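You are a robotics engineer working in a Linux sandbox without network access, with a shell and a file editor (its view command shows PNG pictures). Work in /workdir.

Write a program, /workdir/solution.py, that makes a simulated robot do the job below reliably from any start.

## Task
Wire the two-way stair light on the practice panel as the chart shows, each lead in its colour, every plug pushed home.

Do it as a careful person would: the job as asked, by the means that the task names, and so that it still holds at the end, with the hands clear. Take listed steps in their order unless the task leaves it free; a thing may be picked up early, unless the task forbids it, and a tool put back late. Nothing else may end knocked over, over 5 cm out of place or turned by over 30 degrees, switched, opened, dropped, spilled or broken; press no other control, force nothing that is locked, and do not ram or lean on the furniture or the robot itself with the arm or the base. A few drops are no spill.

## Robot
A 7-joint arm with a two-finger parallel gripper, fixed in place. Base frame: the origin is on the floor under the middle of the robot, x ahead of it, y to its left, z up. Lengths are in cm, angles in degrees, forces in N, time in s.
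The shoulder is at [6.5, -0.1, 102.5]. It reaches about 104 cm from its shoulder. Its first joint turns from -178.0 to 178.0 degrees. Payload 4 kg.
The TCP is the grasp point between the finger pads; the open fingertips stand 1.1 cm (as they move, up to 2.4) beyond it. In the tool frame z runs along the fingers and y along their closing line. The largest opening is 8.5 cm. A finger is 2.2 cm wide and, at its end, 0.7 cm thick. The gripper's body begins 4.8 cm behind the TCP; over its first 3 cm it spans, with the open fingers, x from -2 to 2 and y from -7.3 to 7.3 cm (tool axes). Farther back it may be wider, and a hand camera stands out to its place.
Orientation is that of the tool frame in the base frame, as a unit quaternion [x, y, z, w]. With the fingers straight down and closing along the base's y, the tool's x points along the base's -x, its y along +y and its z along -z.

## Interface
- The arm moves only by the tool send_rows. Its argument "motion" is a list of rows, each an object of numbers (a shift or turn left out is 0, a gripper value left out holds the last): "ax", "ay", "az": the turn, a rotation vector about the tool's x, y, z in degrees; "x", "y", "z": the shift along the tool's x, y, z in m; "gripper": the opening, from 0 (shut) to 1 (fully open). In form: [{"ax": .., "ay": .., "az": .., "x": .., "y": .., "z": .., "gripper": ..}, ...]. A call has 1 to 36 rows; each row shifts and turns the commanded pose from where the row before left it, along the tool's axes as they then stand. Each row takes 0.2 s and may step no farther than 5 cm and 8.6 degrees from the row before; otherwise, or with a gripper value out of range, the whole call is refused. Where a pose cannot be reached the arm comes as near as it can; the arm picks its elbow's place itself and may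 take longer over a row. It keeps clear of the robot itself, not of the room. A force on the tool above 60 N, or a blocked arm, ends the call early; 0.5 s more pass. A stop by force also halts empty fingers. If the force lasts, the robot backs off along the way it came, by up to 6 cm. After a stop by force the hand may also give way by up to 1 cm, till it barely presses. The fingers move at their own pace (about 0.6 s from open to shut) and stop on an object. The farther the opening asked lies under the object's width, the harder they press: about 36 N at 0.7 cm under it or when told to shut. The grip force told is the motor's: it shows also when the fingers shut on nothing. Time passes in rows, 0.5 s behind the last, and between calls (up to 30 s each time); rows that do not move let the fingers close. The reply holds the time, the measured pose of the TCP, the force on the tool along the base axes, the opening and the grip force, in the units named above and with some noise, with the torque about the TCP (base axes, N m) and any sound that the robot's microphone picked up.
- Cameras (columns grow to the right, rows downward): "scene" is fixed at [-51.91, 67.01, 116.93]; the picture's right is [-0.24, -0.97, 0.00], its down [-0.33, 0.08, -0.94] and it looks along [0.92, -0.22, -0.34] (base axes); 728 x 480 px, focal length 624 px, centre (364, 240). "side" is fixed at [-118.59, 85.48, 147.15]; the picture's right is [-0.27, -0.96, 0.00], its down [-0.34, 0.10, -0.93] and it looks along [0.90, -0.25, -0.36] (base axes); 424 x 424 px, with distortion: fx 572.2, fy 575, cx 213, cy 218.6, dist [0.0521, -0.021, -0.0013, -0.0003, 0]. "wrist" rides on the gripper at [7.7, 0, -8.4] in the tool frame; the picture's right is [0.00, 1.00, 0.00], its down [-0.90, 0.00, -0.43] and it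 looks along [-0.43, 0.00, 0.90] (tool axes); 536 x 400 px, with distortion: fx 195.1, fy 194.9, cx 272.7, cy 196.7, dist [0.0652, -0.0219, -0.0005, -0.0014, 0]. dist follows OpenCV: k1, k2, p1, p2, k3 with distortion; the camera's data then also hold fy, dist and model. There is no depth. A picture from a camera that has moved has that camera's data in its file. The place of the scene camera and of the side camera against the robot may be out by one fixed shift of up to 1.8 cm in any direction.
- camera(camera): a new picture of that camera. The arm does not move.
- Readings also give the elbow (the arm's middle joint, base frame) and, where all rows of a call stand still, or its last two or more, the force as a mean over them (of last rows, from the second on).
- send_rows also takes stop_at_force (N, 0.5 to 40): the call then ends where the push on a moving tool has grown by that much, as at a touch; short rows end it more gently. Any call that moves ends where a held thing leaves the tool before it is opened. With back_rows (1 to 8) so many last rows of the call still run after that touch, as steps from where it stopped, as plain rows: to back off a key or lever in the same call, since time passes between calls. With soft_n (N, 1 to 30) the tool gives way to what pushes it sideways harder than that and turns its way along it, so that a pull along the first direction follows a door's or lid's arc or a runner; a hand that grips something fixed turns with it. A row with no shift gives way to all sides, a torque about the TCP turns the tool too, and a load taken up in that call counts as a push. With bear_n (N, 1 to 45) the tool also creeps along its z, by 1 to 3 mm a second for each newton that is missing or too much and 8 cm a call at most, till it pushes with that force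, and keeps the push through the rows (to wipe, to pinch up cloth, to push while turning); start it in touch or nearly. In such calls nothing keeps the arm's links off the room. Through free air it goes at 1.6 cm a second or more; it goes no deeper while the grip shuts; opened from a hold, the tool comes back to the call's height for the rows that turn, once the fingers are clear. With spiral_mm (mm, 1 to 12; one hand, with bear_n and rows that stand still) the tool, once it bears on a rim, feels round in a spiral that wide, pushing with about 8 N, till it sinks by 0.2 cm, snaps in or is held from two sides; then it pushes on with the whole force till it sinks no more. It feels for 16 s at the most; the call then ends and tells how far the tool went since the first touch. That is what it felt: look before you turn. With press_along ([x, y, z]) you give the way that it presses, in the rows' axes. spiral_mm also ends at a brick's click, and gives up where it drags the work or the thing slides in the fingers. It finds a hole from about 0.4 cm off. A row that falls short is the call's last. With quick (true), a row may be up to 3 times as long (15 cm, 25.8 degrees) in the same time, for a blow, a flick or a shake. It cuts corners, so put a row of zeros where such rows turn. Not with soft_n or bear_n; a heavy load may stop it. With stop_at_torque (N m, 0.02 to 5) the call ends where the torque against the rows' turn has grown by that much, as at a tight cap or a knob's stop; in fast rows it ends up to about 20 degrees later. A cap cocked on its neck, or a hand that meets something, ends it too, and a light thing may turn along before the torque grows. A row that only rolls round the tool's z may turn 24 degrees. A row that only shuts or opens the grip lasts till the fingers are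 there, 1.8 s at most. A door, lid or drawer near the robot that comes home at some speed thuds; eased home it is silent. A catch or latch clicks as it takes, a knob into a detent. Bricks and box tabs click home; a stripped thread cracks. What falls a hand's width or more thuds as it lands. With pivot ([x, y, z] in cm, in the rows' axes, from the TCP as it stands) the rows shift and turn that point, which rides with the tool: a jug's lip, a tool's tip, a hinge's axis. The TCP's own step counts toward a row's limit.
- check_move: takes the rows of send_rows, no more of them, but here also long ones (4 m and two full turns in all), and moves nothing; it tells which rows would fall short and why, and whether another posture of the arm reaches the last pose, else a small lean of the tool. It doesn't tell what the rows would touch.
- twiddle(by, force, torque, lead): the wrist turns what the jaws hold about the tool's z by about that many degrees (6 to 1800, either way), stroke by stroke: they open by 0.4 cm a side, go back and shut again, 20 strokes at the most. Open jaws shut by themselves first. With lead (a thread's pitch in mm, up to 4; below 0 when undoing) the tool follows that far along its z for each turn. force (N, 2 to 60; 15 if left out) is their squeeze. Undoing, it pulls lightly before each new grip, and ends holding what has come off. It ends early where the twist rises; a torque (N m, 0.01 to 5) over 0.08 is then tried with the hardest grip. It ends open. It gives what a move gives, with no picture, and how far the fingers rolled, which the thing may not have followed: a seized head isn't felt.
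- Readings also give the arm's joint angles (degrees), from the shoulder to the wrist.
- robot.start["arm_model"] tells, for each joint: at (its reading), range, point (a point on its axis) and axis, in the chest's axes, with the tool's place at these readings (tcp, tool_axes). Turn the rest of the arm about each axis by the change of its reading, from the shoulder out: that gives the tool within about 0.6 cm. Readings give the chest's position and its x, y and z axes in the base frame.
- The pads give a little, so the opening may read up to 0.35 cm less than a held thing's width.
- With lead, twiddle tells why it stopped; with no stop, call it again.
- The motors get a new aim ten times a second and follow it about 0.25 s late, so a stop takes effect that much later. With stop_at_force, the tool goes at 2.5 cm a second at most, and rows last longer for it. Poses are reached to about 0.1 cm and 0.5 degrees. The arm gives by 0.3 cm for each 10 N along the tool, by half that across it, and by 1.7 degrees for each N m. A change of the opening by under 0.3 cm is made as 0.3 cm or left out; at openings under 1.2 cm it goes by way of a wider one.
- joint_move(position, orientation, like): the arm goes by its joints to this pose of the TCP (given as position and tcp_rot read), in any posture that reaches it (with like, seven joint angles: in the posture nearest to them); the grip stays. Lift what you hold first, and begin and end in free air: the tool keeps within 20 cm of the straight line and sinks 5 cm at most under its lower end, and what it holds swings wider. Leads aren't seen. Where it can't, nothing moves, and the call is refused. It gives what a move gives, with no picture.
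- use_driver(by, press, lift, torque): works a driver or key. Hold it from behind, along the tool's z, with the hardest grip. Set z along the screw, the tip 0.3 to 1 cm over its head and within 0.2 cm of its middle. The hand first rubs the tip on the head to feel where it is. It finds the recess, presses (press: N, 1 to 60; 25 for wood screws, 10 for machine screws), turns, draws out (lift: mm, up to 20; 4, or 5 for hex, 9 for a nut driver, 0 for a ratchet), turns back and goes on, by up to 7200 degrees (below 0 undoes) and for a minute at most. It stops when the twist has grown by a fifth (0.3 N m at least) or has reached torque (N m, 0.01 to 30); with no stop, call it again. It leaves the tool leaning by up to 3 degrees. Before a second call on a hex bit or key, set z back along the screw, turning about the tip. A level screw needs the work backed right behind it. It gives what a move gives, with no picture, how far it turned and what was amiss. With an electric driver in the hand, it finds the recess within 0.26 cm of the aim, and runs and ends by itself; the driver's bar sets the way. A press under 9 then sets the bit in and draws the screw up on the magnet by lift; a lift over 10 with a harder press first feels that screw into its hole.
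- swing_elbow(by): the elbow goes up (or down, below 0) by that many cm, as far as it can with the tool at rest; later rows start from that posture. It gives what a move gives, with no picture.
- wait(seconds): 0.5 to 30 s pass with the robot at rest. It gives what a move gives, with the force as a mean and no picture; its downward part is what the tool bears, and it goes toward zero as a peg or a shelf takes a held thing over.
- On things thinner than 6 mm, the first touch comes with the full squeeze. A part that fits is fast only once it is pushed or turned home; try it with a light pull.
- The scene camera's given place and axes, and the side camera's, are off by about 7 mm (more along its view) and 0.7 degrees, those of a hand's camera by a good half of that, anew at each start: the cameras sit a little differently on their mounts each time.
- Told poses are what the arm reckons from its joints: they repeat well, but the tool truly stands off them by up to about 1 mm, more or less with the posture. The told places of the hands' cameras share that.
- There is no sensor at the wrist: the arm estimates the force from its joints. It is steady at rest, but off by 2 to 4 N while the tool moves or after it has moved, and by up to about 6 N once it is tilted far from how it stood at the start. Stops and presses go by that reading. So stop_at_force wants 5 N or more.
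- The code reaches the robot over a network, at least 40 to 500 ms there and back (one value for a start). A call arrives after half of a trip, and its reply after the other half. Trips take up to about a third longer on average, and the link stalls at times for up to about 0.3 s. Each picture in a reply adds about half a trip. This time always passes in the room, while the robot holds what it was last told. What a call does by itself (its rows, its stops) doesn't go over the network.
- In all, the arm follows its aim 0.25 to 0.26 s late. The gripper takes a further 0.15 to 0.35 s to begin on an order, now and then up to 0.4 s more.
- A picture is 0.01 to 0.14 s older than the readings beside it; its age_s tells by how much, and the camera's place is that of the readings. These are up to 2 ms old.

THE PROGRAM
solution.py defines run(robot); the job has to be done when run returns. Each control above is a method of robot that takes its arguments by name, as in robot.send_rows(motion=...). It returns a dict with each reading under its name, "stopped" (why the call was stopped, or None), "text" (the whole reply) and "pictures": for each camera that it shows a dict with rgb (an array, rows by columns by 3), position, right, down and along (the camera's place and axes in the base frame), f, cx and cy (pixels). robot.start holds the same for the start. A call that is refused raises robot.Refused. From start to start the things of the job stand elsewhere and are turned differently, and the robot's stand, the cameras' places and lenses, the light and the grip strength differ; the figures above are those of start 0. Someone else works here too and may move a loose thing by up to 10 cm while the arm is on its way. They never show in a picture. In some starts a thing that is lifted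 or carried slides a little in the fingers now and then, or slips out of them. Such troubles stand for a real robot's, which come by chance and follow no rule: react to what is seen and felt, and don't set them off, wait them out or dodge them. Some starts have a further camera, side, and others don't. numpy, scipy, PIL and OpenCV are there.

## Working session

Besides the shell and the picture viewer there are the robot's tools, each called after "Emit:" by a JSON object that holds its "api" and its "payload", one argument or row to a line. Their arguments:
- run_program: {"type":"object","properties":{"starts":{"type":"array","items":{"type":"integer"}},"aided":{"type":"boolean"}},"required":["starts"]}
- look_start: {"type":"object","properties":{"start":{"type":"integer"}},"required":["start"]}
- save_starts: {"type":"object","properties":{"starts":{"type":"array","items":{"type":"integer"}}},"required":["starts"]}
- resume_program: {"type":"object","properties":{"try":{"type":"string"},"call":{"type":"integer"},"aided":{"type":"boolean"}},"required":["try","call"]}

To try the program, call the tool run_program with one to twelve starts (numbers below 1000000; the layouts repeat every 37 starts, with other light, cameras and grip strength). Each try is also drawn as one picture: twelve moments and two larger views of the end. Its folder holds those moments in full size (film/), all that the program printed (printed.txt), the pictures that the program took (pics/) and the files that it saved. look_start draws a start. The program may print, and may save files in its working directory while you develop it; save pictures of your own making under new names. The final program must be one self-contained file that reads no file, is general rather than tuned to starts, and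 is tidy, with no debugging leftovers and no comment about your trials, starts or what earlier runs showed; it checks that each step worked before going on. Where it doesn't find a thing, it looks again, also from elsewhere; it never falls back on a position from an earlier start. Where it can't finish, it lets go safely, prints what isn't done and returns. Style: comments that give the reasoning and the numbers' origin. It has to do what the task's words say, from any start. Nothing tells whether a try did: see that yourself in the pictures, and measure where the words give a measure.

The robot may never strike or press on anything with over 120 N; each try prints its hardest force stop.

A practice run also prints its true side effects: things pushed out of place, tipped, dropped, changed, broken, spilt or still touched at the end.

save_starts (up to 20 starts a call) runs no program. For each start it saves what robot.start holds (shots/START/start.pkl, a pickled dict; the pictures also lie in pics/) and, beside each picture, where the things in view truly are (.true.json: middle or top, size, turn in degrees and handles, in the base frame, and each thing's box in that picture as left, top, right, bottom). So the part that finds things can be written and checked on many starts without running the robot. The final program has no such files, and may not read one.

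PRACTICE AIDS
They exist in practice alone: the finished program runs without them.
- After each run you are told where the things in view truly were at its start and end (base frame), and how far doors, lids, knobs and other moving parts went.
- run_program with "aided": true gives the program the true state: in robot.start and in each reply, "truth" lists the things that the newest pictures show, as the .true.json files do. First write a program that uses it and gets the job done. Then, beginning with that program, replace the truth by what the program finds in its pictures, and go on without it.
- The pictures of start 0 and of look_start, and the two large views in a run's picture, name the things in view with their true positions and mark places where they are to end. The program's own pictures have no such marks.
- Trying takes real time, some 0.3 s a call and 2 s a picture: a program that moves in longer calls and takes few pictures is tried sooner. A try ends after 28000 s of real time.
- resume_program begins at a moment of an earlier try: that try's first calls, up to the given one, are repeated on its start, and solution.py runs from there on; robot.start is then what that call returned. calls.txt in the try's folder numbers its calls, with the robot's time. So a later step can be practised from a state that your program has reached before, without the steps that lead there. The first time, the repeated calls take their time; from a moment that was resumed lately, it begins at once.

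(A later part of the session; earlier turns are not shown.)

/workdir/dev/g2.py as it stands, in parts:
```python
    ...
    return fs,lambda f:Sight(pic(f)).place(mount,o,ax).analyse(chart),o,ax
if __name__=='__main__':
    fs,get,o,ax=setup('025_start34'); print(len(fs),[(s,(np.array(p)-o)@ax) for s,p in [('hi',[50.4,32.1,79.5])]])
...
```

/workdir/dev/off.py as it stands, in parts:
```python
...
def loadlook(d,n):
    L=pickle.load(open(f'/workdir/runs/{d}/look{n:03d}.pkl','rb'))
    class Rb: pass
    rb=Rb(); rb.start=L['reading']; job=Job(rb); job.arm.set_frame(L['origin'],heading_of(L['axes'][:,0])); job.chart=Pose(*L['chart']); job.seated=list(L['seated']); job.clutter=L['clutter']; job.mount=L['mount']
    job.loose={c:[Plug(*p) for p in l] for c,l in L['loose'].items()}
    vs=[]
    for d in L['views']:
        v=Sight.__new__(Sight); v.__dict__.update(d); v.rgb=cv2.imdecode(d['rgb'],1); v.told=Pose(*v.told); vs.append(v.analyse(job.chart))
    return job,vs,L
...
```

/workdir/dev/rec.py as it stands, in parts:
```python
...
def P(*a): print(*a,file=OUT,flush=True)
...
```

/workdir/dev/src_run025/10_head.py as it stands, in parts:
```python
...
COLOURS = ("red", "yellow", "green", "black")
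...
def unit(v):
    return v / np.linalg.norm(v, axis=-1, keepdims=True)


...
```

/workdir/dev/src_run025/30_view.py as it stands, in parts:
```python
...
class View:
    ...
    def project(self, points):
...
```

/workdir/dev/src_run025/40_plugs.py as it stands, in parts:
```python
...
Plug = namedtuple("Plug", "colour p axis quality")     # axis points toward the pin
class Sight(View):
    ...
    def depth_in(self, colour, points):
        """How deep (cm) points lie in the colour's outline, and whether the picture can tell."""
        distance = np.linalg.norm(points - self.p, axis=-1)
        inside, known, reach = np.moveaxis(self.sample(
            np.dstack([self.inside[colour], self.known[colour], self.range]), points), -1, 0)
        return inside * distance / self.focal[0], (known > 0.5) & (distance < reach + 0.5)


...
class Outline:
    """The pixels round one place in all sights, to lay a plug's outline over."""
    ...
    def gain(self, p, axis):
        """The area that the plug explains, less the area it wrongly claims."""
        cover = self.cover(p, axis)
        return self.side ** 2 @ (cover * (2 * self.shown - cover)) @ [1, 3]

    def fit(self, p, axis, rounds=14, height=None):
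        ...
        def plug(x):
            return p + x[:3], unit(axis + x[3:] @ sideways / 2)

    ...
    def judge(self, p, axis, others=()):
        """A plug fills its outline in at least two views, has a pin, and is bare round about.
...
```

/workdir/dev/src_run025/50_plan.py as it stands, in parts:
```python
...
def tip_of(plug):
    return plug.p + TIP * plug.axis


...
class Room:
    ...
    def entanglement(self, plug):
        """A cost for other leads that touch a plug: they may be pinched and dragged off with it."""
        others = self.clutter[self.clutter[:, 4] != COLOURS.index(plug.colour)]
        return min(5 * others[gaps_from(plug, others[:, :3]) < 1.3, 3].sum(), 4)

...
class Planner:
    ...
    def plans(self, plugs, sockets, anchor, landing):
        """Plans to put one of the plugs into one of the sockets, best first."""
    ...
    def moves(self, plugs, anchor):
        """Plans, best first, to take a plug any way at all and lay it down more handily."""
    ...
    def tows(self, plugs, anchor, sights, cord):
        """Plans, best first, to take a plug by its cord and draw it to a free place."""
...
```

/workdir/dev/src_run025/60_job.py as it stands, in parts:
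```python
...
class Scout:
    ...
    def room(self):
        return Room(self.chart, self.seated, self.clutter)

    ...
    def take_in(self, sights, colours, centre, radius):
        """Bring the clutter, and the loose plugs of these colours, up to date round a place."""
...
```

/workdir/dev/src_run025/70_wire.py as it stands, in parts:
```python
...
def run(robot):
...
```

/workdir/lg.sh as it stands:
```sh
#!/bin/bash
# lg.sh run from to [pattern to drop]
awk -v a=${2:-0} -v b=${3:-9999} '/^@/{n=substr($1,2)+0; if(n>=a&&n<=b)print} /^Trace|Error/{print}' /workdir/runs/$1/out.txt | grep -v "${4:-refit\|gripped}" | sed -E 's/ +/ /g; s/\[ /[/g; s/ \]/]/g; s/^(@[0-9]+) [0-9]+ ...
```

```bash
cd /workdir; W=200 bash lg.sh 026_start34 0 470 'refit\|gripped\|pushed\|lowered\|spiral' | head -60
```

```text
@39 all [r[-35.2 -0.4 -3.3][-0.34 -0.94 0] q0.94 | r[36.7 -0.5 -3.3][0.48 -0.88 -0] q0.91 | r[-39.5 -12.8 -3.3][0.51 -0.86 0] q0.94 | r[-31.4 -1.7 -3.3][-0.34 -0.94 -0] q0.97 | r[-42.9 -14.8 -3.3][0.5
@52 found [fuse IN | supply L] [-35.23 -0.44 -3.34] [r[-31.4 -1.6 -3.3][-0.33 -0.94 0] q0.92 | r[-35.2 -0.4 -3.3][-0.31 -0.95 0] q0.87 | r[-39.5 -12.9 -3.3][0.52 -0.86 0] q0.92 | r[-42.8 -15 -3.3][0.5
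@52 plan c7.3 r[-35.2 -0.4 -3.3][-0.31 -0.95 0] q0.87 a90 d0.5 m0 pick[72 0 -0] -> None [-35.9 -10.8 -1.2] [75 0 0] n4
@80 found [fuse IN | supply L] [-35.94 -11.09 -3.04] [r[-42.9 -14.9 -3.3][0.52 -0.86 0] q0.90 | r[-39.5 -12.8 -3.3][0.52 -0.85 0] q0.90 | r[-35.9 -11.1 -3.3][-0.21 -0.98 -0] q0.90 | r[-29.2 -11.2 -3.3
@80 plan c6.5 r[-35.9 -11.1 -3.3][-0.21 -0.98 -0] q0.90 a64 d0.5 m0 pick[78 0 -26] -> fuse IN [-8.1 2.2 4.8] [70 0 64] n7
@120 found [supply L] [-5.92 -7 -1] [r[-4.2 -9.5 -2.1][-0.31 -0.7 -0.65] q0.99]
@120 gaps [75]
@135 found [supply L] [-7.4 -4.8 1.2] [r[-4.3 -9.5 -2.1][-0.31 -0.7 -0.64] q0.99]
@135 gaps [1.62]
@135 plan c2.0 r[-4.3 -9.5 -2.1][-0.31 -0.7 -0.64] q0.99 a64 d1.1 m0 pick[91 27 20] -> supply L [-14.8 2.7 4.8] [90 0 64] n5
@173 inspected 2
@173 height fuse IN -0.05
@173 height supply L 0.05
@185 found [switch B C | lamp L] [36.72 -0.49 -3.32] [r[40.5 1.3 -3.3][0.45 -0.89 0] q0.90 | r[36.7 -0.4 -3.3][0.47 -0.88 0] q0.89]
@185 plan c15.3 r[36.7 -0.4 -3.3][0.47 -0.88 0] q0.89 a120 d0.5 m0 pick[118 0 30] -> None [36.5 -11.8 -1] [120 0 30] n4
@209 found [switch B C | lamp L] [36.04 -10.96 -3.18] [r[43.5 -0.6 -3.3][0.97 -0.23 -0] q0.98 | r[36.1 -11 -3.3][0.49 -0.87 0] q0.91]
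@209 plan c9.9 r[36.1 -11 -3.3][0.49 -0.87 0] q0.91 a64 d0.5 m0 pick[119 0 -26] -> switch B C [7.8 2.1 4.8] [100 0 64] n7
@240 found [lamp L] [5.92 -7 -1] [r[6.4 -9.9 -2][-0.39 -0.69 -0.61] q0.98]
@240 gaps [3.41]
@240 plan c4.2 r[6.4 -9.9 -2][-0.39 -0.69 -0.61] q0.98 a64 d1.1 m0 pick[84 28 17] -> lamp L [14.8 2.7 4.8] [90 0 64] n5
@277 inspected 4
@277 height switch B C 0.00
@277 height lamp L 0.05
@291 found [switch A C | fuse OUT] [-29.21 -11.18 -3.33] [r[-42.9 -14.8 -3.3][0.51 -0.86 0] q0.91 | r[-39.5 -12.8 -3.3][0.51 -0.86 0] q0.90]
@291 plan c7.1 r[-39.5 -12.8 -3.3][0.51 -0.86 0] q0.90 a72 d0.5 m0 pick[121 0 -18] -> fuse OUT [-6 -1.6 4.5] [130 0 72] n7
@323 found [switch A C] [-5.92 -7 -1] [r[-11.3 -11 -2.4][0.39 -0.75 -0.53] q0.93]
@323 gaps [1.21]
@323 plan c6.5 r[-11.3 -11 -2.4][0.39 -0.75 -0.53] q0.93 a64 d0.8 m0 pick[117 0 6] -> switch A C [0 2.4 4.8] [90 0 64] n5
@364 inspected 6
@364 height switch A C 0.03
@364 height fuse OUT 0.10
@380 found [switch A 1 | switch B 1] [1.17 -15.41 -3.33] [y[3.5 -12.1 -3.3][-0.83 0.56 0] q0.88 | y[-11.6 -10.1 -3.3][0.99 -0.13 0] q0.90 | y[1.2 -15.4 -3.3][-0.81 0.58 0] q0.86 | y[-12.2 -14 -3.3][0.
@380 plan c6.7 y[3.5 -12.1 -3.3][-0.83 0.56 0] q0.88 a64 d0.5 m0 pick[-34 0 -26] -> switch A 1 [-1.1 -1.9 4.8] [60 0 64] n7
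@415 found [switch B 1] [0 -7 -1] [y[4.9 -8 -0.6][0.2 0.52 0.83] q0.94 | y[-11.6 -10.1 -3.3][0.99 -0.13 0] q0.90 | y[-12.2 -14 -3.3][0.99 -0.13 0] q0.87]
@415 gaps [75]
@428 found [switch B 1] [0 -9 1.2] [y[4.6 -8.8 -1.8][-0.27 -0.59 -0.76] q0.95 | y[-11.6 -10 -3.3][0.99 -0.13 0] q0.88 | y[-12.2 -14 -3.3][0.99 -0.13 0] q0.84]
@428 gaps [75]
@441 found [switch B 1] [-9 2 1.2] [y[-12.1 -14.1 -3.3][0.99 -0.14 -0] q0.89 | y[4.6 -8.8 -1.8][-0.29 -0.59 -0.75] q0.94 | y[-11.6 -10.1 -3.3][0.99 -0.14 -0] q0.89]
@441 gaps [1.7]
@454 found [switch B 1] [4.55 -8.81 -1.83] [y[5 -8 -0.6][0.25 0.51 0.83] q0.94 | y[-11.7 -10.1 -3.3][0.99 -0.14 0] q0.87 | y[-12.3 -14 -3.3][0.99 -0.13 0] q0.84]
@454 gaps [75]
@466 found [switch B 1] [9 2 1.2] [y[-12.3 -14 -3.3][0.99 -0.14 0] q0.86 | y[-11.7 -10 -3.3][0.99 -0.14 0] q0.88 | y[4.9 -8.2 -1][0.22 0.51 0.83] q0.93]
@466 gaps [4]
@466 plan c3.0 y[4.9 -8.2 -1][0.22 0.51 0.83] q0.93 a120 d0.5 m0 pick[-93 -13 -28] -> None [5.6 -11.9 -0.9] [150 0 60] n4
```

```bash
cd /workdir; W=170 bash lg.sh 026_start34 467 800 'refit\|gripped\|pushed\|lowered\|spiral\|gaps' | cut -c1-150 | head -24
python - <<'E'
import cv2,numpy as np,glob
ims=[]
for r in ('026_start27','026_start34'):
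    fs=sorted(glob.glob(f'/workdir/runs/{r}/pics/*_wrist.png'))
    for f in fs[8:11]:
        im=cv2.imread(f); h,w=im.shape[:2]; im=im[20:230,w//2-140:w//2+140]; ims.append(cv2.resize(im,None,fx=2,fy=2,interpolation=cv2.INTER_CUBIC))
cv2.imwrite('/workdir/v/a.png',np.vstack([np.hstack(ims[:3]),np.hstack(ims[3:])]))
E
```

```text
@496 found [switch B 1] [3.88 -10.94 -2.29] [y[-11.6 -10.1 -3.3][0.99 -0.13 0] q0.89 | y[7.9 -9.9 -3.3][0.96 0.28 -0] q0.92 | y[-12.2 -14 -3.3][0.99 -
@496 plan c12.1 y[7.9 -9.9 -3.3][0.96 0.28 -0] q0.92 a60 d0.5 m20 pick[-143 0 -30] -> None [9.8 -13 0.3] [-165 0 -0] n4
@527 found [switch B 1] [9.87 -13.1 -2.4] [y[-11.7 -10 -3.3][0.99 -0.13 0] q0.86 | y[8.5 -9.8 -3.3][0.95 0.3 -0] q0.92 | y[-12.3 -14 -3.3][0.99 -0.13 
@527 plan c11.7 y[8.5 -9.8 -3.3][0.95 0.3 -0] q0.92 a60 d0.5 m20 pick[-143 0 -30] -> None [9.8 -13 0.3] [-165 0 -0] n4
@550 found [switch B 1] [9.92 -12.99 -2.24] [y[-11.7 -10.1 -3.3][0.99 -0.13 0] q0.87 | y[-12.3 -14 -3.3][0.99 -0.13 0] q0.85 | y[8.5 -10 -3.3][0.96 0.
@550 plan c12.4 y[8.5 -10 -3.3][0.96 0.28 -0] q0.92 a60 d0.5 m21 pick[36 0 30] -> None [9.8 -13 0.3] [15 0 -0] n4
@577 found [switch B 1] [9.98 -13.03 -2.32] [y[-11.8 -10 -3.3][0.99 -0.14 0] q0.87 | y[8.6 -9.8 -3.3][0.95 0.3 0] q0.93 | y[-12.3 -14 -3.3][0.99 -0.14
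@577 plan c10.6 y[8.6 -9.8 -3.3][0.95 0.3 0] q0.93 a60 d0.5 m21 pick[38 0 30] -> None [9.8 -13 0.3] [15 0 -0] n4
@604 found [switch B 1] [9.86 -13.03 -2.38] [y[-11.8 -10 -3.3][0.99 -0.13 0] q0.87 | y[8.6 -9.8 -3.3][0.95 0.31 0] q0.93 | y[-12.3 -14 -3.3][0.99 -0.1
@604 plan c11.2 y[8.6 -9.8 -3.3][0.95 0.31 0] q0.93 a60 d0.5 m20 pick[-142 0 -30] -> None [9.8 -13 0.3] [-165 0 -0] n4
@629 found [switch B 1] [9.93 -13.06 -2.37] [y[-11.7 -10.1 -3.3][0.99 -0.13 0] q0.88 | y[8 -9.6 -3.3][0.96 0.3 0] q0.92 | y[-12.3 -14 -3.3][0.99 -0.13
@629 plan c14.7 y[8 -9.6 -3.3][0.96 0.3 0] q0.92 a60 d0.5 m35 pick[-128 0 -30] -> None [7.8 -13 0.3] [-165 0 -0] n4
@655 found [switch B 1] [7.9 -12.97 -2.33] [y[-11.7 -10.1 -3.3][0.99 -0.13 0] q0.87 | y[7.5 -10.8 -3.3][0.99 0.13 0] q0.93 | y[-12.3 -14 -3.3][0.99 -0
@655 plan c8.3 y[7.5 -10.8 -3.3][0.99 0.13 0] q0.93 a90 d0.5 m1 pick[7 0 0] -> None [10.7 -12.8 -0.5] [15 0 -30] n4
@685 found [switch B 1] [10.02 -13.01 -2.3] [y[-11.7 -10 -3.3][0.99 -0.14 0] q0.88 | y[-12.3 -14 -3.3][0.99 -0.14 0] q0.85 | y[9 -11.2 -3.3][0.99 0.11
@685 plan c6.1 y[9 -11.2 -3.3][0.99 0.11 0] q0.91 a90 d0.5 m0 pick[-174 0 -0] -> None [12.7 -13 -0.5] [180 0 30] n4
@709 found [switch B 1] [11.95 -13 -2.29] [y[-11.6 -10.1 -3.3][0.99 -0.13 0] q0.89 | y[9.5 -9.8 -3.3][0.96 0.27 0] q0.92 | y[-12.4 -14 -3.3][0.99 -0.1
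@709 plan c14.0 y[9.5 -9.8 -3.3][0.96 0.27 0] q0.92 a60 d0.5 m36 pick[51 0 30] -> None [9.8 -13 0.3] [15 0 -0] n4
@733 found [switch B 1] [9.74 -13.09 -2.39] [y[8.4 -10 -3.3][0.97 0.23 -0] q0.92 | y[-11.8 -10 -3.3][0.99 -0.13 0] q0.87 | y[-12.3 -14 -3.3][0.99 -0.1
@733 plan c7.9 y[8.4 -10 -3.3][0.97 0.23 -0] q0.92 a90 d0.5 m1 pick[13 0 -0] -> None [10.7 -12.8 -0.5] [15 0 -30] n4
@760 found [switch B 1] [9.94 -13.04 -2.32] [y[-11.8 -10 -3.3][0.99 -0.13 0] q0.87 | y[-12.3 -14 -3.3][0.99 -0.13 0] q0.85 | y[9.1 -11.5 -3.3][1 0.04 
@760 plan c5.3 y[9.1 -11.5 -3.3][1 0.04 0] q0.90 a90 d0.5 m0 pick[-178 0 -0] -> None [12.7 -13 -0.5] [180 0 30] n4
@782 found [switch B 1] [12.02 -12.97 -2.32] [y[-11.8 -10 -3.3][0.99 -0.14 0] q0.88 | y[9.8 -9.6 -3.3][0.96 0.29 -0] q0.93 | y[-12.3 -14 -3.3][0.99 -0
@782 plan c14.6 y[9.8 -9.6 -3.3][0.96 0.29 -0] q0.93 a60 d0.5 m35 pick[-128 0 -30] -> None [9.8 -13 0.3] [-165 0 -0] n4
```

View /workdir/v/a.png

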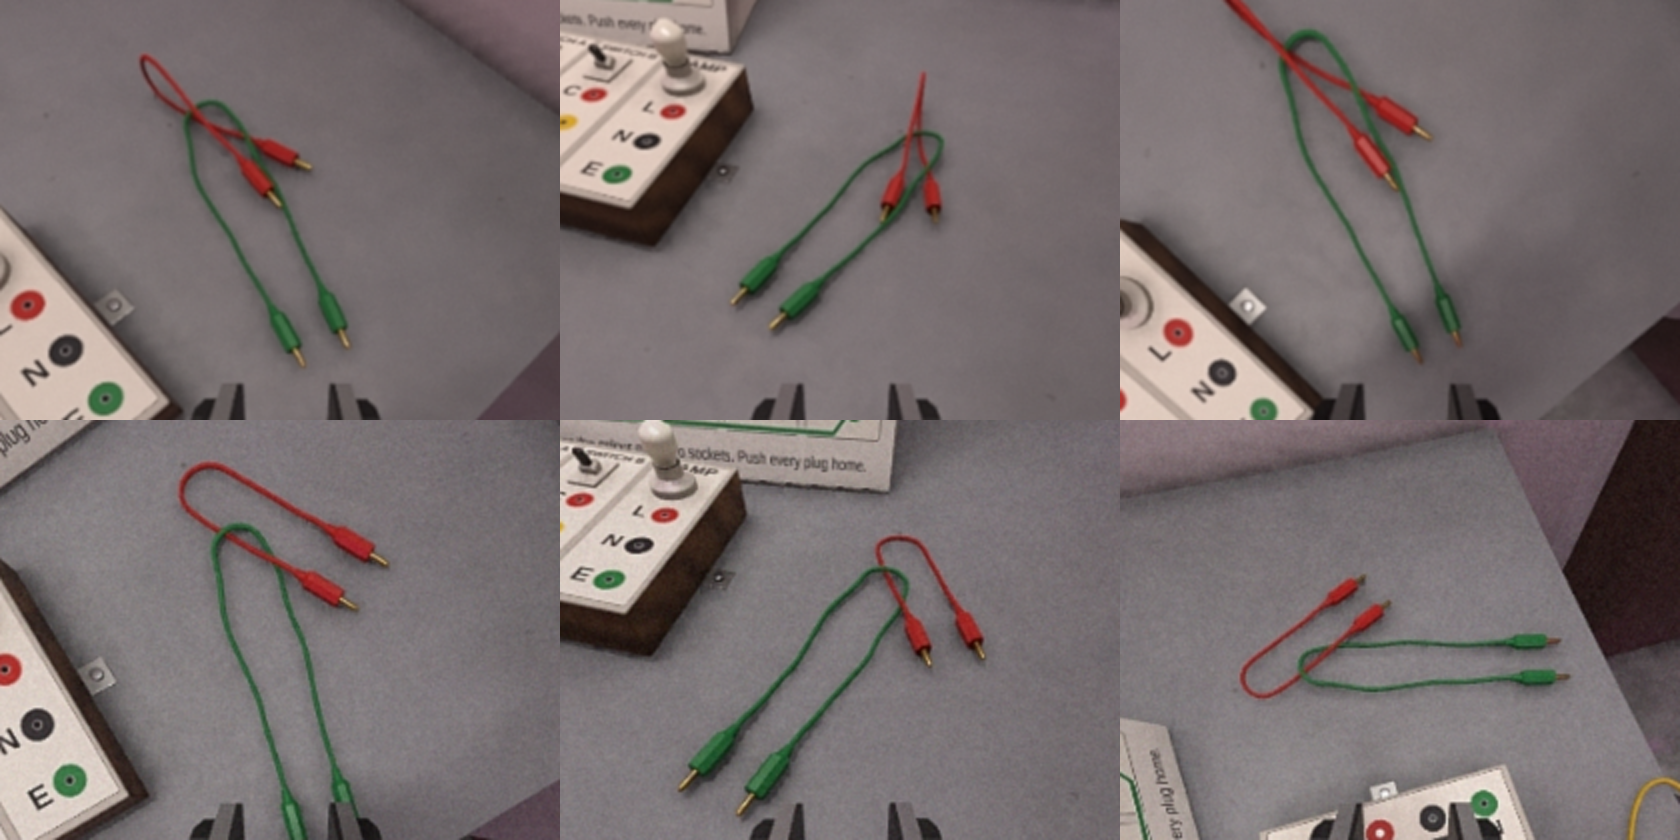

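```bash
cd /workdir; for r in 025_start27 025_start34; do ls runs/$r/pics | grep wrist.png | sed 's/_wrist.png//' | tr '\n' ' ' | cut -c1-420; echo; done; grep -n "" runs/025_start27/calls.txt | sed -n 150,215p | cut -c1-110 | grep -v check_move | head -50
```

```text
000 008 012 017 021 030 034 037 041 044 048 052 064 069 074 078 1001 100 1019 1022 1026 1029 1033 1038 1041 1044 1047 104 1052 1071 1074 1078 1082 1087 1103 1106 1110 1113 1117 1120 1124 1131 1135 1145 1148 114 1152 1155 1159 1168 1171 1174 1177 1181 1184 1187 1190 1198 119 1210 1213 1217 1220 1223 1230 1233 1237 1240 1249 1254 1257 1261 1264 1268 126 1277 1280 1283 1286 1289 1292 1295 1298 129 1301 1311 1314 1317 13

000 008 011 017 020 024 029 032 036 039 043 048 053 056 060 065 076 084 089 092 097 119 124 129 139 143 147 151 156 161 185 188 192 196 200 203 206 209 215 233 237 241 244 249 252 256 259 262 267 276 279 283 287 291 307 310 315 319 323 348 351 355 358 361 364 369 372 376 393 396 400 405 408 411 421 431 435 440 461 465 468 472 477 494 499 502 505 509 512 515 518 526 530 550 557 562 565 568 571 575 578 581 584 587 591 

151:151 302.8 s send_rows
152:152 302.9 s camera
154:154 306.2 s send_rows
155:155 306.3 s camera
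157:157 307.7 s send_rows
158:158 307.8 s camera
159:159 310.9 s swing_elbow
161:161 313.4 s send_rows
162:162 313.5 s camera
164:164 321.4 s send_rows
166:166 321.5 s camera
167:167 322.9 s send_rows
168:168 324.0 s send_rows
169:169 325.2 s send_rows
170:170 328.6 s send_rows
171:171 329.7 s send_rows
172:172 331.1 s send_rows
174:174 334.7 s send_rows
175:175 334.8 s camera
177:177 337.3 s send_rows
178:178 337.4 s camera
179:179 341.6 s swing_elbow
181:181 348.3 s send_rows
182:182 348.4 s camera
183:183 350.1 s swing_elbow
185:185 351.8 s send_rows
186:186 351.9 s camera
188:188 360.4 s send_rows
190:190 360.5 s camera
191:191 361.9 s send_rows
192:192 363.0 s send_rows
193:193 364.2 s send_rows
194:194 372.1 s send_rows
195:195 372.8 s send_rows
196:196 375.6 s send_rows
197:197 379.1 s send_rows
198:198 380.4 s send_rows
199:199 381.8 s send_rows
200:200 383.1 s send_rows
201:201 384.1 s send_rows
202:202 386.2 s send_rows
203:203 387.1 s send_rows
204:204 388.9 s send_rows
205:205 390.3 s send_rows
207:207 394.9 s send_rows
208:208 395.0 s camera
210:210 398.9 s send_rows
211:211 398.9 s camera
213:213 407.2 s send_rows
214:214 407.3 s camera
```

```bash
cd /workdir; cat > dev/mp.py <<'E'
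import cv2,numpy as np,glob,sys,os
# mp.py out run:n,n,n ...
ims=[]
for a in sys.argv[2:]:
    r,ns=a.split(':')
    for n in ns.split(','):
        im=cv2.imread(f'/workdir/runs/{r}/pics/{int(n):03d}_wrist.png'); h,w=im.shape[:2]
        im=cv2.resize(im[10:235,w//2-150:w//2+150],None,fx=1.4,fy=1.4,interpolation=cv2.INTER_CUBIC)
        cv2.putText(im,f'{r[4:]} {n}',(4,16),0,0.5,(255,255,255),1); ims.append(im)
while len(ims)%4: ims.append(0*ims[0])
cv2.imwrite(sys.argv[1],np.vstack([np.hstack(ims[i:i+4]) for i in range(0,len(ims),4)]))
E
python dev/mp.py v/a.png 025_start27:162,178,186,190,208,211,214 025_start34:185,192,200,206,215,233,237,241,244
```

```text
[ WARN:0@0.006] global loadsave.cpp:275 findDecoder imread_('/workdir/runs/025_start27/pics/162_wrist.png'): can't open/read file: check file path/integrity
Traceback (most recent call last):
  File "/workdir/dev/mp.py", line 7, in <module>
    im=cv2.imread(f'/workdir/runs/{r}/pics/{int(n):03d}_wrist.png'); h,w=im.shape[:2]
                                                                         ^^^^^^^^
AttributeError: 'NoneType' object has no attribute 'shape'
```

View /workdir/v/a.png

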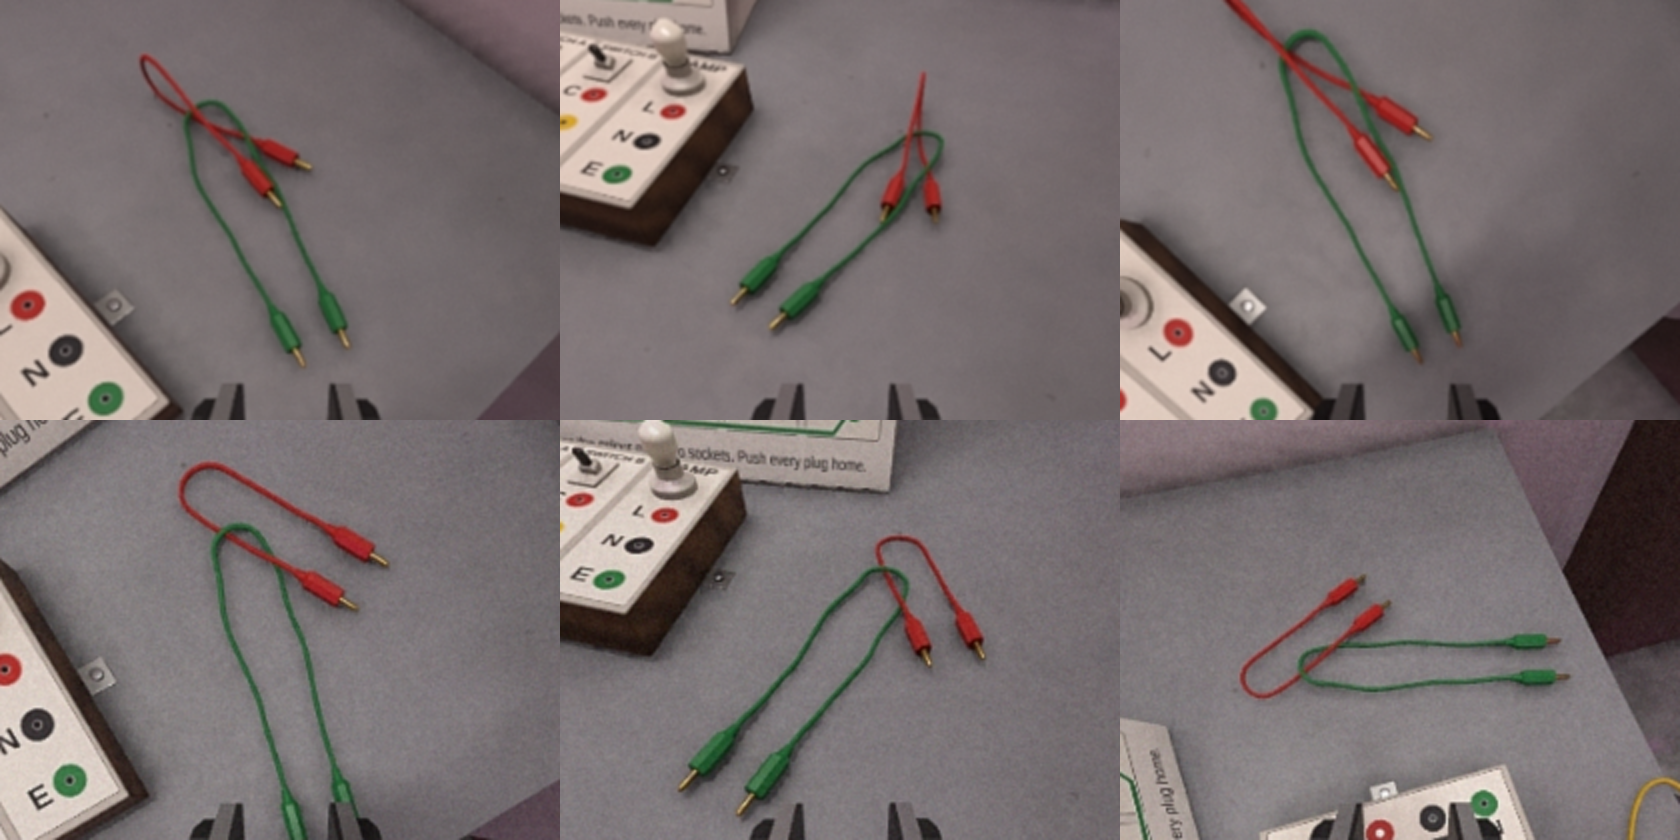

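```bash
cd /workdir; for r in 025_start27 025_start34; do ls runs/$r/pics | grep wrist.png | sed 's/_wrist.png//' | sort -n | awk '$1>140 && $1<300' | tr '\n' ' '; echo; done
python - <<'E'
import subprocess,glob,os
def ns(r,a,b): return sorted(n for n in (int(os.path.basename(f).split('_')[0]) for f in glob.glob(f'/workdir/runs/{r}/pics/*_wrist.png')) if a<=n<=b)
a=ns('025_start27',158,220); b=ns('025_start34',184,245)
a=a[::max(1,len(a)//8)][-8:]; b=[b[i] for i in (0,2,4,6,8,9,10,11) if i<len(b)]
subprocess.run(['python','dev/mp.py','v/b.png','025_start27:'+','.join(map(str,a)),'025_start34:'+','.join(map(str,b))])
E
```

```text
141 145 161 164 169 173 177 181 184 187 192 196 206 209 213 218 222 242 245 248 251 256 276 279 286 289 294 
143 147 151 156 161 185 188 192 196 200 203 206 209 215 233 237 241 244 249 252 256 259 262 267 276 279 283 287 291 
```

View /workdir/v/b.png

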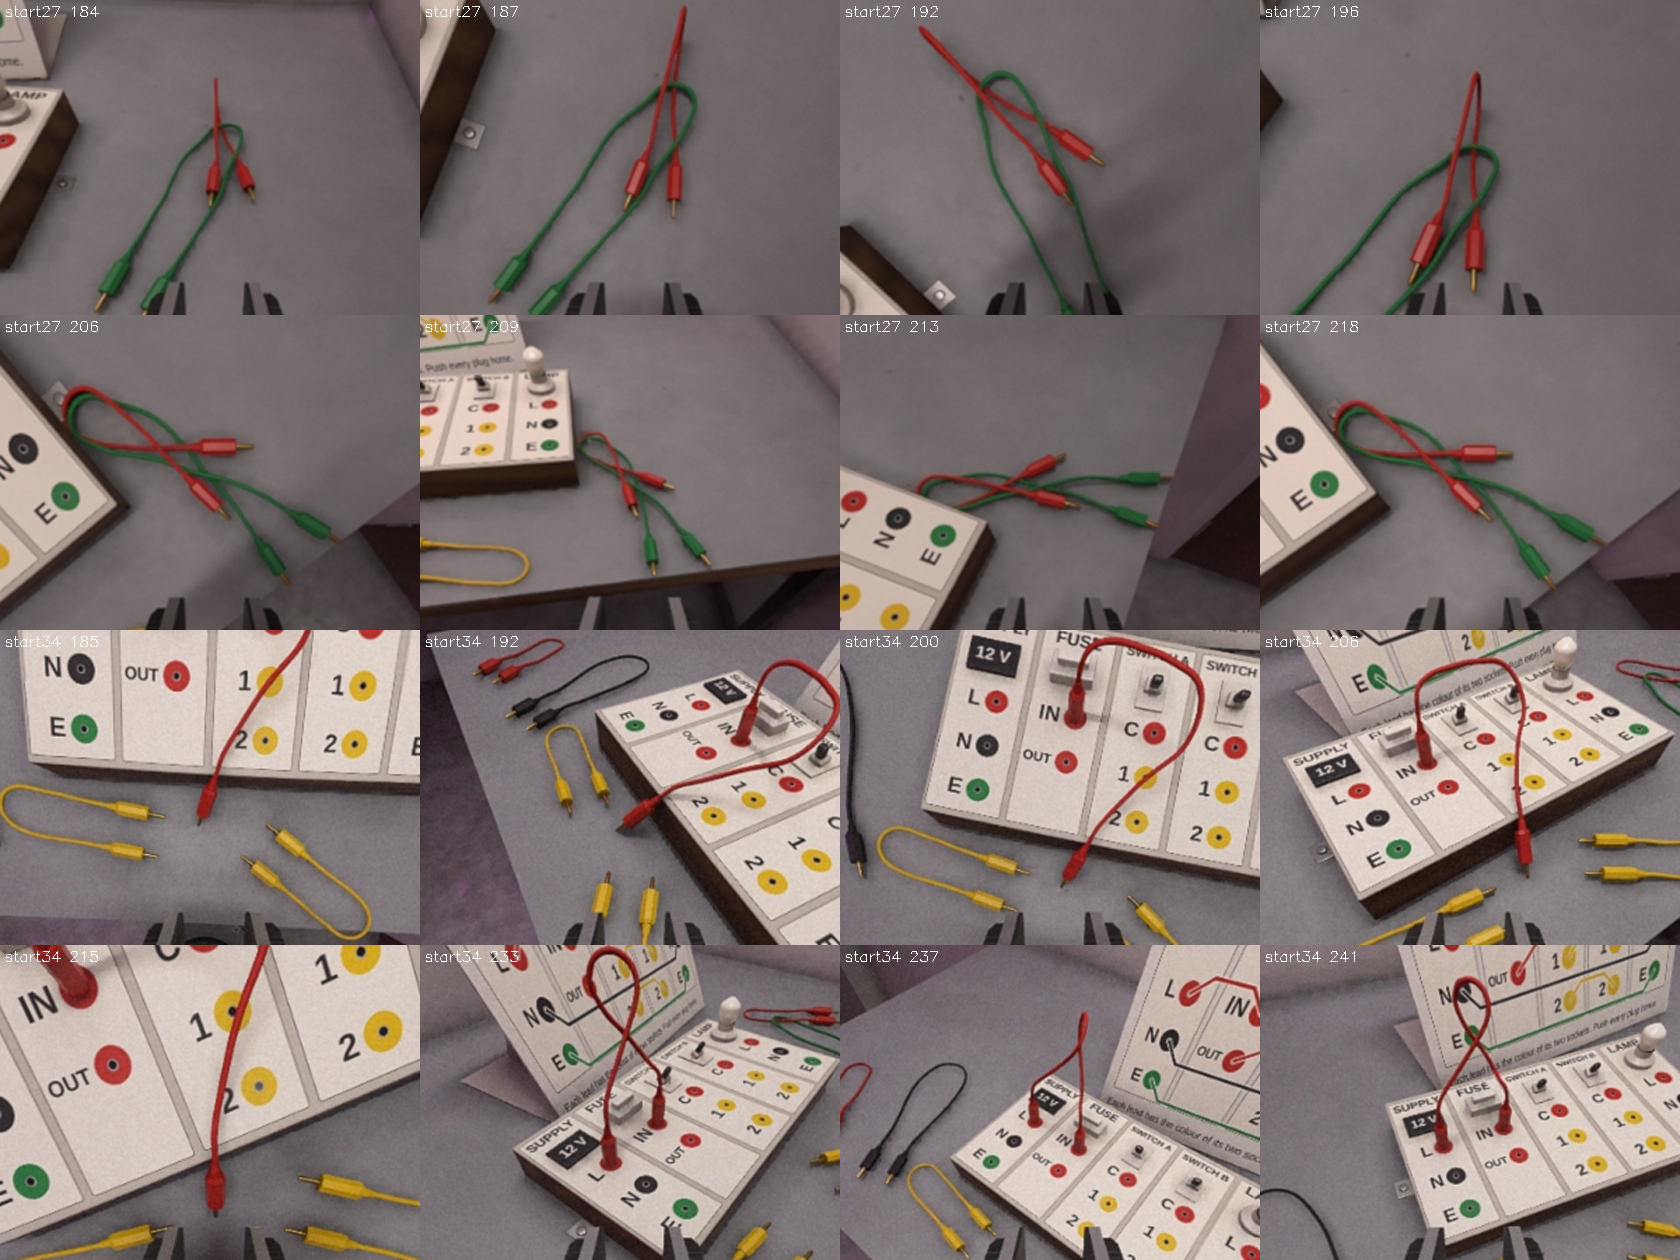

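```bash
cd /workdir/dev; cat > h1.py <<'E'
exec(open('off.py').read())
def cut_off(sights, plug):
    shares=[]
    for sight in sights:
        if not sight.depth_in(plug.colour, plug.p[None])[0][0] > 0.1: continue
        own = sight.share[plug.colour] > 0.4
        other = np.any([sight.share[c] > 0.4 for c in COLOURS if c != plug.colour], 0) & ~own
        column, row = sight.project(plug.p).round().astype(int)
        near = cv2.dilate(np.uint8(own), np.ones((7, 7))) > 0
        areas=[]
        for mask in (near & ~other, near):
            labels = cv2.connectedComponents(np.uint8(mask), connectivity=4)[1]
            areas.append(np.sum(own & (labels == labels[row, column])))
        shares.append(1-areas[0]/max(areas[1],1))
    return np.array(shares)
def free_area(sights, plug):
    out=[]
    for sight in sights:
        if not sight.depth_in(plug.colour, plug.p[None])[0][0] > 0.1: continue
        own = sight.share[plug.colour] > 0.4
        column, row = sight.project(plug.p).round().astype(int)
        labels = cv2.connectedComponents(np.uint8(own), connectivity=8)[1]
        out.append(np.sum(labels == labels[row, column])*(np.linalg.norm(plug.p-sight.p)/sight.focal[0])**2)
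    return np.array(out)
if __name__=='__main__':
  for run,n in (('026_start27',160),('026_start27',183),('026_start34',185),('026_start34',209)):
    job,vs,L=loadlook(run,n)
    plugs=job.take_in(vs,['red'],L['centre'],26); pl=job.planner
    for p in plugs:
        d=next(pl.plans([p],['switch B C','lamp L'],None,-12.0),None); m=next(pl.moves([p],None),None); t=next(pl.tows([p],None,vs,job.cords['red']),None)
        print(run,n,p.p,p.axis,'ent %.1f'%job.room.entanglement(p),cut_off(vs,p),free_area(vs,p).round(),'direct',d and round(d.grasp.cost,1),'move',m and (round(m.grasp.cost,1),m.waypoints[-1].p.round()),'tow',t and round(t.grasp.cost,1))
E
time python h1.py
```

```text
026_start27 160 [37.48  4.41 -3.33] [ 0.31 -0.95  0.  ] ent 4.0 [0.75 0.72 0.74 0.  ] [7. 5. 7. 5.] direct None move (np.float64(13.3), array([ 24., -12.,  -1.])) tow 7.2
026_start27 160 [34.14  3.68 -3.33] [-0.07 -1.   -0.  ] ent 4.0 [0.25 0.28 0.26 0.  ] [18. 12. 19. 11.] direct None move (np.float64(18.4), array([ 22., -12.,  -1.])) tow 9.7
026_start27 183 [29.89 -6.03 -3.33] [ 0.93 -0.38  0.  ] ent 0.3 [0.18 0.13 0.21 0.13] [26. 18. 24. 19.] direct 9.2 move (np.float64(5.8), array([34., -7., -1.])) tow 7.3
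026_start27 183 [ 24.58 -10.82  -3.04] [ 0.2  -0.97 -0.15] ent 4.0 [0.18 0.13 0.21 0.13] [22. 13. 18. 17.] direct 16.2 move (np.float64(15.9), array([ 19., -14.,  -1.])) tow 5.8
026_start34 185 [40.46  1.26 -3.33] [ 0.45 -0.89  0.  ] ent 0.0 [0.36 0.42 0.33 0.37] [17.  8. 19. 14.] direct None move (np.float64(15.3), array([ 38., -11.,  -1.])) tow 5.6
026_start34 185 [36.7  -0.43 -3.33] [ 0.47 -0.88  0.  ] ent 1.2 [0.64 0.58 0.67 0.63] [9. 6. 9. 8.] direct None move (np.float64(15.3), array([ 36., -12.,  -1.])) tow 4.8
026_start34 209 [43.47 -0.59 -3.33] [ 0.97 -0.23 -0.  ] ent 0.6 [0.5  0.   0.63 0.55] [23. 11. 14. 19.] direct 17.6 move (np.float64(14.1), array([37., -3., -1.])) tow 4.6
026_start34 209 [ 36.05 -10.95  -3.33] [ 0.49 -0.87  0.  ] ent 0.0 [0.5  0.   0.37 0.45] [16.  9. 15. 15.] direct 9.8 move (np.float64(7.5), array([ 35., -14.,  -1.])) tow 3.7
real	0m23.636s
user	0m30.443s
sys	0m0.171s
```

```bash
cd /workdir; python - <<'E'
import glob,re
tot=0
for f in sorted(glob.glob('runs/02[1346]_*/out.txt')+glob.glob('runs/019_*/out.txt')):
    out=[]
    for l in open(f):
        if not l.startswith('@'): continue
        kind=l.split()[2]
        if kind not in('found','plan'): continue
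        for m in re.finditer(r'([rygb])\[([^\]]*)\]\[([^\]]*)\] q([\d.]+)',l):
            p=[float(x) for x in m[2].split()]; a=[float(x) for x in m[3].split()]; tot+=1
            if a[2]>0.3 and float(m[4])>0.7: out.append('%s %s %s(%.0f,%.0f,%.1f) z%.2f q%s'%(l.split()[0],kind[0].upper(),m[1],*p,a[2],m[4]))
    if out: print(f.split('/')[1],' | '.join(out)[:330])
print(tot)
E
nproc
```

```text
019_start16 @434 F b(-21,9,-1.8) z0.48 q0.89
019_start17 @399 F y(-11,-12,-2.5) z0.46 q0.81 | @483 F y(-13,-12,-1.4) z0.45 q0.80
019_start21 @541 F r(-13,9,10.2) z0.84 q0.76 | @856 F y(4,-8,-0.7) z0.74 q0.94 | @856 P y(4,-8,-0.7) z0.74 q0.94
021_start2 @398 F y(4,-8,-0.9) z0.76 q0.94 | @398 P y(4,-8,-0.9) z0.76 q0.94 | @594 F b(-20,5,-2.4) z0.43 q0.74
021_start21 @485 F y(-3,-8,-0.8) z0.74 q0.95 | @485 P y(-3,-8,-0.8) z0.74 q0.95
021_start22 @433 F y(5,-8,-0.7) z0.84 q0.94 | @433 P y(5,-8,-0.7) z0.84 q0.94
021_start26 @432 F y(5,-8,-1.0) z0.72 q0.94
021_start5 @501 F y(-5,-8,-0.8) z0.75 q0.95 | @501 P y(-5,-8,-0.8) z0.75 q0.95
021_start7 @453 F y(-4,-8,-0.7) z0.80 q0.95 | @453 P y(-6,-6,1.8) z0.59 q0.95
021_start9 @471 F y(3,-8,-0.6) z0.81 q0.94 | @471 P y(0,-4,4.2) z0.59 q0.94
023_start78 @542 F y(4,-8,-0.3) z0.99 q0.87 | @563 F y(4,-8,-0.1) z0.93 q0.89 | @563 P y(4,-8,-0.1) z0.93 q0.89
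023_start85 @393 F y(3,-11,-2.7) z0.38 q0.80 | @500 P y(8,-10,-2.6) z0.62 q0.88
023_start86 @608 F b(-20,4,-2.1) z0.51 q0.75
023_start90 @628 F b(-21,9,-1.8) z0.47 q0.76
023_start91 @375 F y(5,-8,-0.5) z0.84 q0.95
023_start92 @477 F y(11,-8,-0.8) z0.75 q0.95 | @477 P y(11,-8,-0.8) z0.75 q0.95 | @709 F b(-20,4,-2.7) z0.37 q0.71
023_start93 @393 F y(10,-8,-0.8) z0.75 q0.95 | @393 P y(10,-8,-0.8) z0.75 q0.95
023_start95 @424 F y(4,-8,-0.7) z0.79 q0.95
024_start111 @581 F b(-20,9,1.6) z0.56 q0.73
024_start112 @471 F y(2,-8,-0.9) z0.73 q0.94 | @471 P y(2,-8,-0.9) z0.73 q0.94
024_start116 @546 F y(-5,-8,-0.8) z0.76 q0.95 | @546 P y(-7,-5,2.2) z0.59 q0.95
024_start135 @382 F y(4,-8,-0.7) z0.74 q0.94 | @382 P y(4,-8,-0.7) z0.74 q0.94
026_start27 @471 F y(-4,-8,-0.7) z0.74 q0.94 | @471 P y(-4,-8,-0.7) z0.74 q0.94 | @669 F b(-20,8,-2.3) z0.52 q0.74 | @707 F b(-19,12,-1.9) z0.45 q0.74 | @889 P g(1,-7,0.6) z0.75 q0.96
026_start33 @548 P y(8,-9,3.4) z0.43 q0.80 | @639 P y(2,-11,3.8) z0.35 q0.82 | @693 P y(4,-10,-2.2) z0.33 q0.83
026_start34 @415 F y(5,-8,-0.6) z0.83 q0.94 | @454 F y(5,-8,-0.6) z0.83 q0.94 | @466 F y(5,-8,-1.0) z0.83 q0.93 | @466 P y(5,-8,-1.0) z0.83 q0.93 | @930 P y(6,-7,2.6) z0.69 q0.86 | @956 P y(3,-8,-0.2) z0.66 q0.83 | @984 P y(10,-7,0.6) z0.51 q0.94
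3126
2
```

```bash
cd /workdir/dev; cat > h2.py <<'E'
exec(open('h1.py').read().split("if __name__")[0])
import re,os
from multiprocessing import Pool
def one(d):
    out=[]; run=os.path.basename(d); found=None
    for l in open(d+'/out.txt'):
        if not l.startswith('@'): continue
        w=l.split()
        if w[2]=='found': found=l
        if w[2]=='plan' and found and found.split(']')[0].count('|')==1:
            n=int(found.split()[0][1:])
            if not os.path.exists(f'{d}/look{n:03d}.pkl'): continue
            job,vs,L=loadlook(run,n)
            def parse(l): return [Plug({'r':'red','y':'yellow','g':'green','b':'black'}[m[1]],np.array(m[2].split(),float),unit(np.array(m[3].split(),float)),float(m[4])) for m in re.finditer(r'([rygb])\[([^\]]*)\]\[([^\]]*)\] q([\d.]+)',l)]
            taken=parse(l)[0]
            cs=[(p,cut_off(vs,p)) for p in parse(found) if p.quality>0.7 and np.linalg.norm(p.p-taken.p)<14]
            if any(len(c) and np.median(c)>0.45 for p,c in cs):
                out.append('%d %s '%(n,taken.colour[0])+' '.join('%s%.2f'%('*' if np.linalg.norm(p.p-taken.p)<0.2 else '',np.median(c) if len(c) else -1) for p,c in cs))
    return run,out
ds=sorted(glob.glob('/workdir/runs/02[346]_*'))
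with Pool(4) as P:
    for run,out in P.imap(one,ds):
        if out: print(run,int(run.split('start')[1])%37,' | '.join(out),flush=True)
E
time python h2.py
```

```text
023_start91 17 52 r *0.62 0.55 | 52 r *0.62 0.55
026_start27 27 160 r *0.73 0.25
026_start31 31 56 r *0.64 0.35
026_start34 34 52 r 0.69 *0.50 0.00 | 185 r 0.37 *0.63 | 209 r 0.52 *0.41
real	1m55.461s
user	3m47.305s
sys	0m1.129s
```

```bash
cd /workdir/dev; cat > h3.py <<'E'
exec(open('off.py').read())
cases=[('026_start34',415),('026_start27',471),('024_start135',382),('024_start116',546),('023_start92',477),('023_start78',542)]
rows=[]
for run,n in cases:
    job,vs,L=loadlook(run,n)
    plugs=job.take_in(vs,['yellow'],L['centre'],26)
    p=max(plugs,key=lambda p:p.axis[2])
    o=Outline(vs,'yellow',p.p)
    alts=[o.fit(p.p+s*p.axis,-p.axis,14) for s in (-0.6,-1.2,-1.8)]
    print(run,n,p.p,p.axis,'gain %.2f'%o.gain(p.p,p.axis),'| alt',[(a[0].round(1).tolist(),'%.2f'%o.gain(*a),'q%.2f'%o.judge(*a).quality) for a in alts])
    row=[]
    for v in vs[:4]:
        c=v.project(p.p); k=6; h=25
        im=cv2.getRectSubPix(v.rgb,(2*h+1,2*h+1),tuple(map(float,c))); im=cv2.resize(im,None,fx=k*0.7,fy=k*0.7,interpolation=cv2.INTER_CUBIC)
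        t=(v.project(tip_of(p))-c+h+0.5)*k*0.7; cv2.circle(im,tuple(t.astype(int).tolist()),4,(255,0,255),1)
        row.append(im[...,::-1])
    rows.append(np.hstack(row))
cv2.imwrite('/workdir/v/c.png',np.hstack([np.vstack(rows[:3]),np.vstack(rows[3:])]))
E
python h3.py; cd ..; for x in "024_start135 382 470" "024_start116 546 640" "023_start92 477 560"; do W=150 bash lg.sh $x 'refit\|gripped\|pushed\|lowered\|spiral\|gaps\|height' | head -6; echo; done
```

```text
026_start34 415 [ 4.91 -7.96 -0.59] [0.2  0.52 0.83] gain 21.96 | alt [([4.6, -8.7, -1.5], '23.12', 'q0.93'), ([4.6, -8.8, -1.8], '23.69', 'q0.95'), ([4.5, -8.8, -1.8], '23.68', 'q0.95')]
026_start27 471 [-3.95 -8.05 -0.69] [-0.32  0.59  0.74] gain 21.26 | alt [([-3.5, -8.9, -1.6], '21.76', 'q0.90'), ([-3.4, -9.0, -1.8], '22.93', 'q0.95'), ([-3.4, -9.1, -1.9], '23.11', 'q0.95')]
024_start135 382 [ 3.74 -8.01 -0.74] [-0.35  0.58  0.74] gain 20.55 | alt [([4.3, -8.9, -1.7], '21.52', 'q0.93'), ([4.4, -9.0, -1.9], '22.43', 'q0.94'), ([4.4, -9.1, -2.0], '22.54', 'q0.95')]
024_start116 546 [-4.68 -8.09 -0.77] [-0.33  0.55  0.76] gain 20.09 | alt [([-4.2, -9.0, -1.7], '21.50', 'q0.92'), ([-4.1, -9.1, -1.9], '21.97', 'q0.94'), ([-4.1, -9.1, -2.0], '21.99', 'q0.94')]
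023_start92 477 [10.6  -8.11 -0.83] [0.32 0.58 0.75] gain 19.21 | alt [([10.2, -8.9, -1.7], '20.10', 'q0.90'), ([10.1, -9.1, -1.9], '21.08', 'q0.95'), ([10.0, -9.1, -2.0], '21.15', 'q0.95')]
023_start78 542 [ 3.61 -7.75 -0.26] [-0.1   0.04  0.99] gain 12.15 | alt [([3.7, -7.8, -1.2], '11.18', 'q0.79'), ([3.7, -7.8, -1.2], '11.18', 'q0.79'), ([3.7, -7.8, -1.2], '11.18', 'q0.80')]
@382 found [switch A 1] [5.92 -7 -1] [y[3.7 -8 -0.7][-0.35 0.58 0.74] q0.94 | y[-14.5 -11.2 -3.3][0.96 0.27 0] q0.88 | y[-13.5 -15.1 -3.3][0.96 0.27 0
@382 plan c5.2 y[3.7 -8 -0.7][-0.35 0.58 0.74] q0.94 a120 d0.5 m0 pick[-87 23 -24] -> None [2.1 -15 -0.9] [0 0 60] n4
@408 found [switch A 1] [3.99 -14.99 -2.34] [y[-14.4 -11.2 -3.3][0.97 0.26 0] q0.88 | y[6.2 -12.2 -3.3][0.86 -0.5 -0] q0.91 | y[-13.3 -15 -3.3][0.97 0
@408 plan c5.6 y[6.2 -12.2 -3.3][0.86 -0.5 -0] q0.91 a105 d0.5 m0 pick[150 0 15] -> None [7.2 -15.7 -0.6] [150 0 45] n4
@435 found [switch A 1] [5.99 -15.04 -2.38] [y[-14.5 -11.2 -3.3][0.96 0.28 0] q0.89 | y[-13.5 -15 -3.3][0.96 0.27 0] q0.88 | y[5.8 -12.5 -3.3][0.81 -0
@435 plan c7.1 y[5.8 -12.5 -3.3][0.81 -0.59 -0] q0.90 a75 d0.5 m1 pick[-36 0 15] -> None [8.2 -11.2 0] [-45 0 -15] n4

@546 found [switch B 2] [0 -7 -1] [y[-4.7 -8.1 -0.8][-0.33 0.55 0.76] q0.95]
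@546 plan c3.8 y[-6.6 -4.8 2.2][-0.48 0.65 0.59] q0.95 a120 d1.1 m0 pick[-77 28 -12] -> None [-9.3 -11 2] [-63 28 -12] n4
@551 cord 0.27 [-0.03 -0.1 -0.05]
@552 towed None
@575 found [switch B 2] [-5.96 -13 -2.6] [y[-5.9 -11.8 -2.5][0.23 -0.84 -0.5] q0.90]
@575 plan c2.1 y[-5.9 -11.8 -2.5][0.23 -0.84 -0.5] q0.90 a64 d1.1 m0 pick[106 0 4] -> switch B 2 [7.9 -5.6 4.8] [110 0 64] n5

@477 found [switch A 1] [5.92 -7 -1] [y[10.6 -8.1 -0.8][0.32 0.58 0.75] q0.95 | y[-3.8 -14.9 -3.3][1 0.07 0] q0.84 | y[-3.6 -18.9 -3.3][1 0.09 0] q0.8
@477 plan c3.2 y[10.6 -8.1 -0.8][0.32 0.58 0.75] q0.95 a105 d0.5 m0 pick[-91 -23 -39] -> None [11.4 -13 -0.6] [180 0 45] n4
@502 found [switch A 1] [10 -12.9 -2.12] [y[15.9 -9.1 -3.3][0.54 0.84 0] q0.88 | y[-3.8 -14.9 -3.3][1 0.08 0] q0.83 | y[-3.5 -18.9 -3.3][1 0.08 0] q0.
@502 plan c7.6 y[15.9 -9.1 -3.3][0.54 0.84 0] q0.88 a64 d0.5 m0 pick[-123 0 -26] -> switch A 1 [0 -2.1 4.8] [90 0 64] n5
@537 inspected 8
@550 found [switch A 2 | switch B 2] [-3.85 -14.95 -3.33] [y[-3.4 -18.9 -3.3][1 0.08 0] q0.85 | y[-3.8 -15 -3.3][1 0.08 0] q0.83]
```

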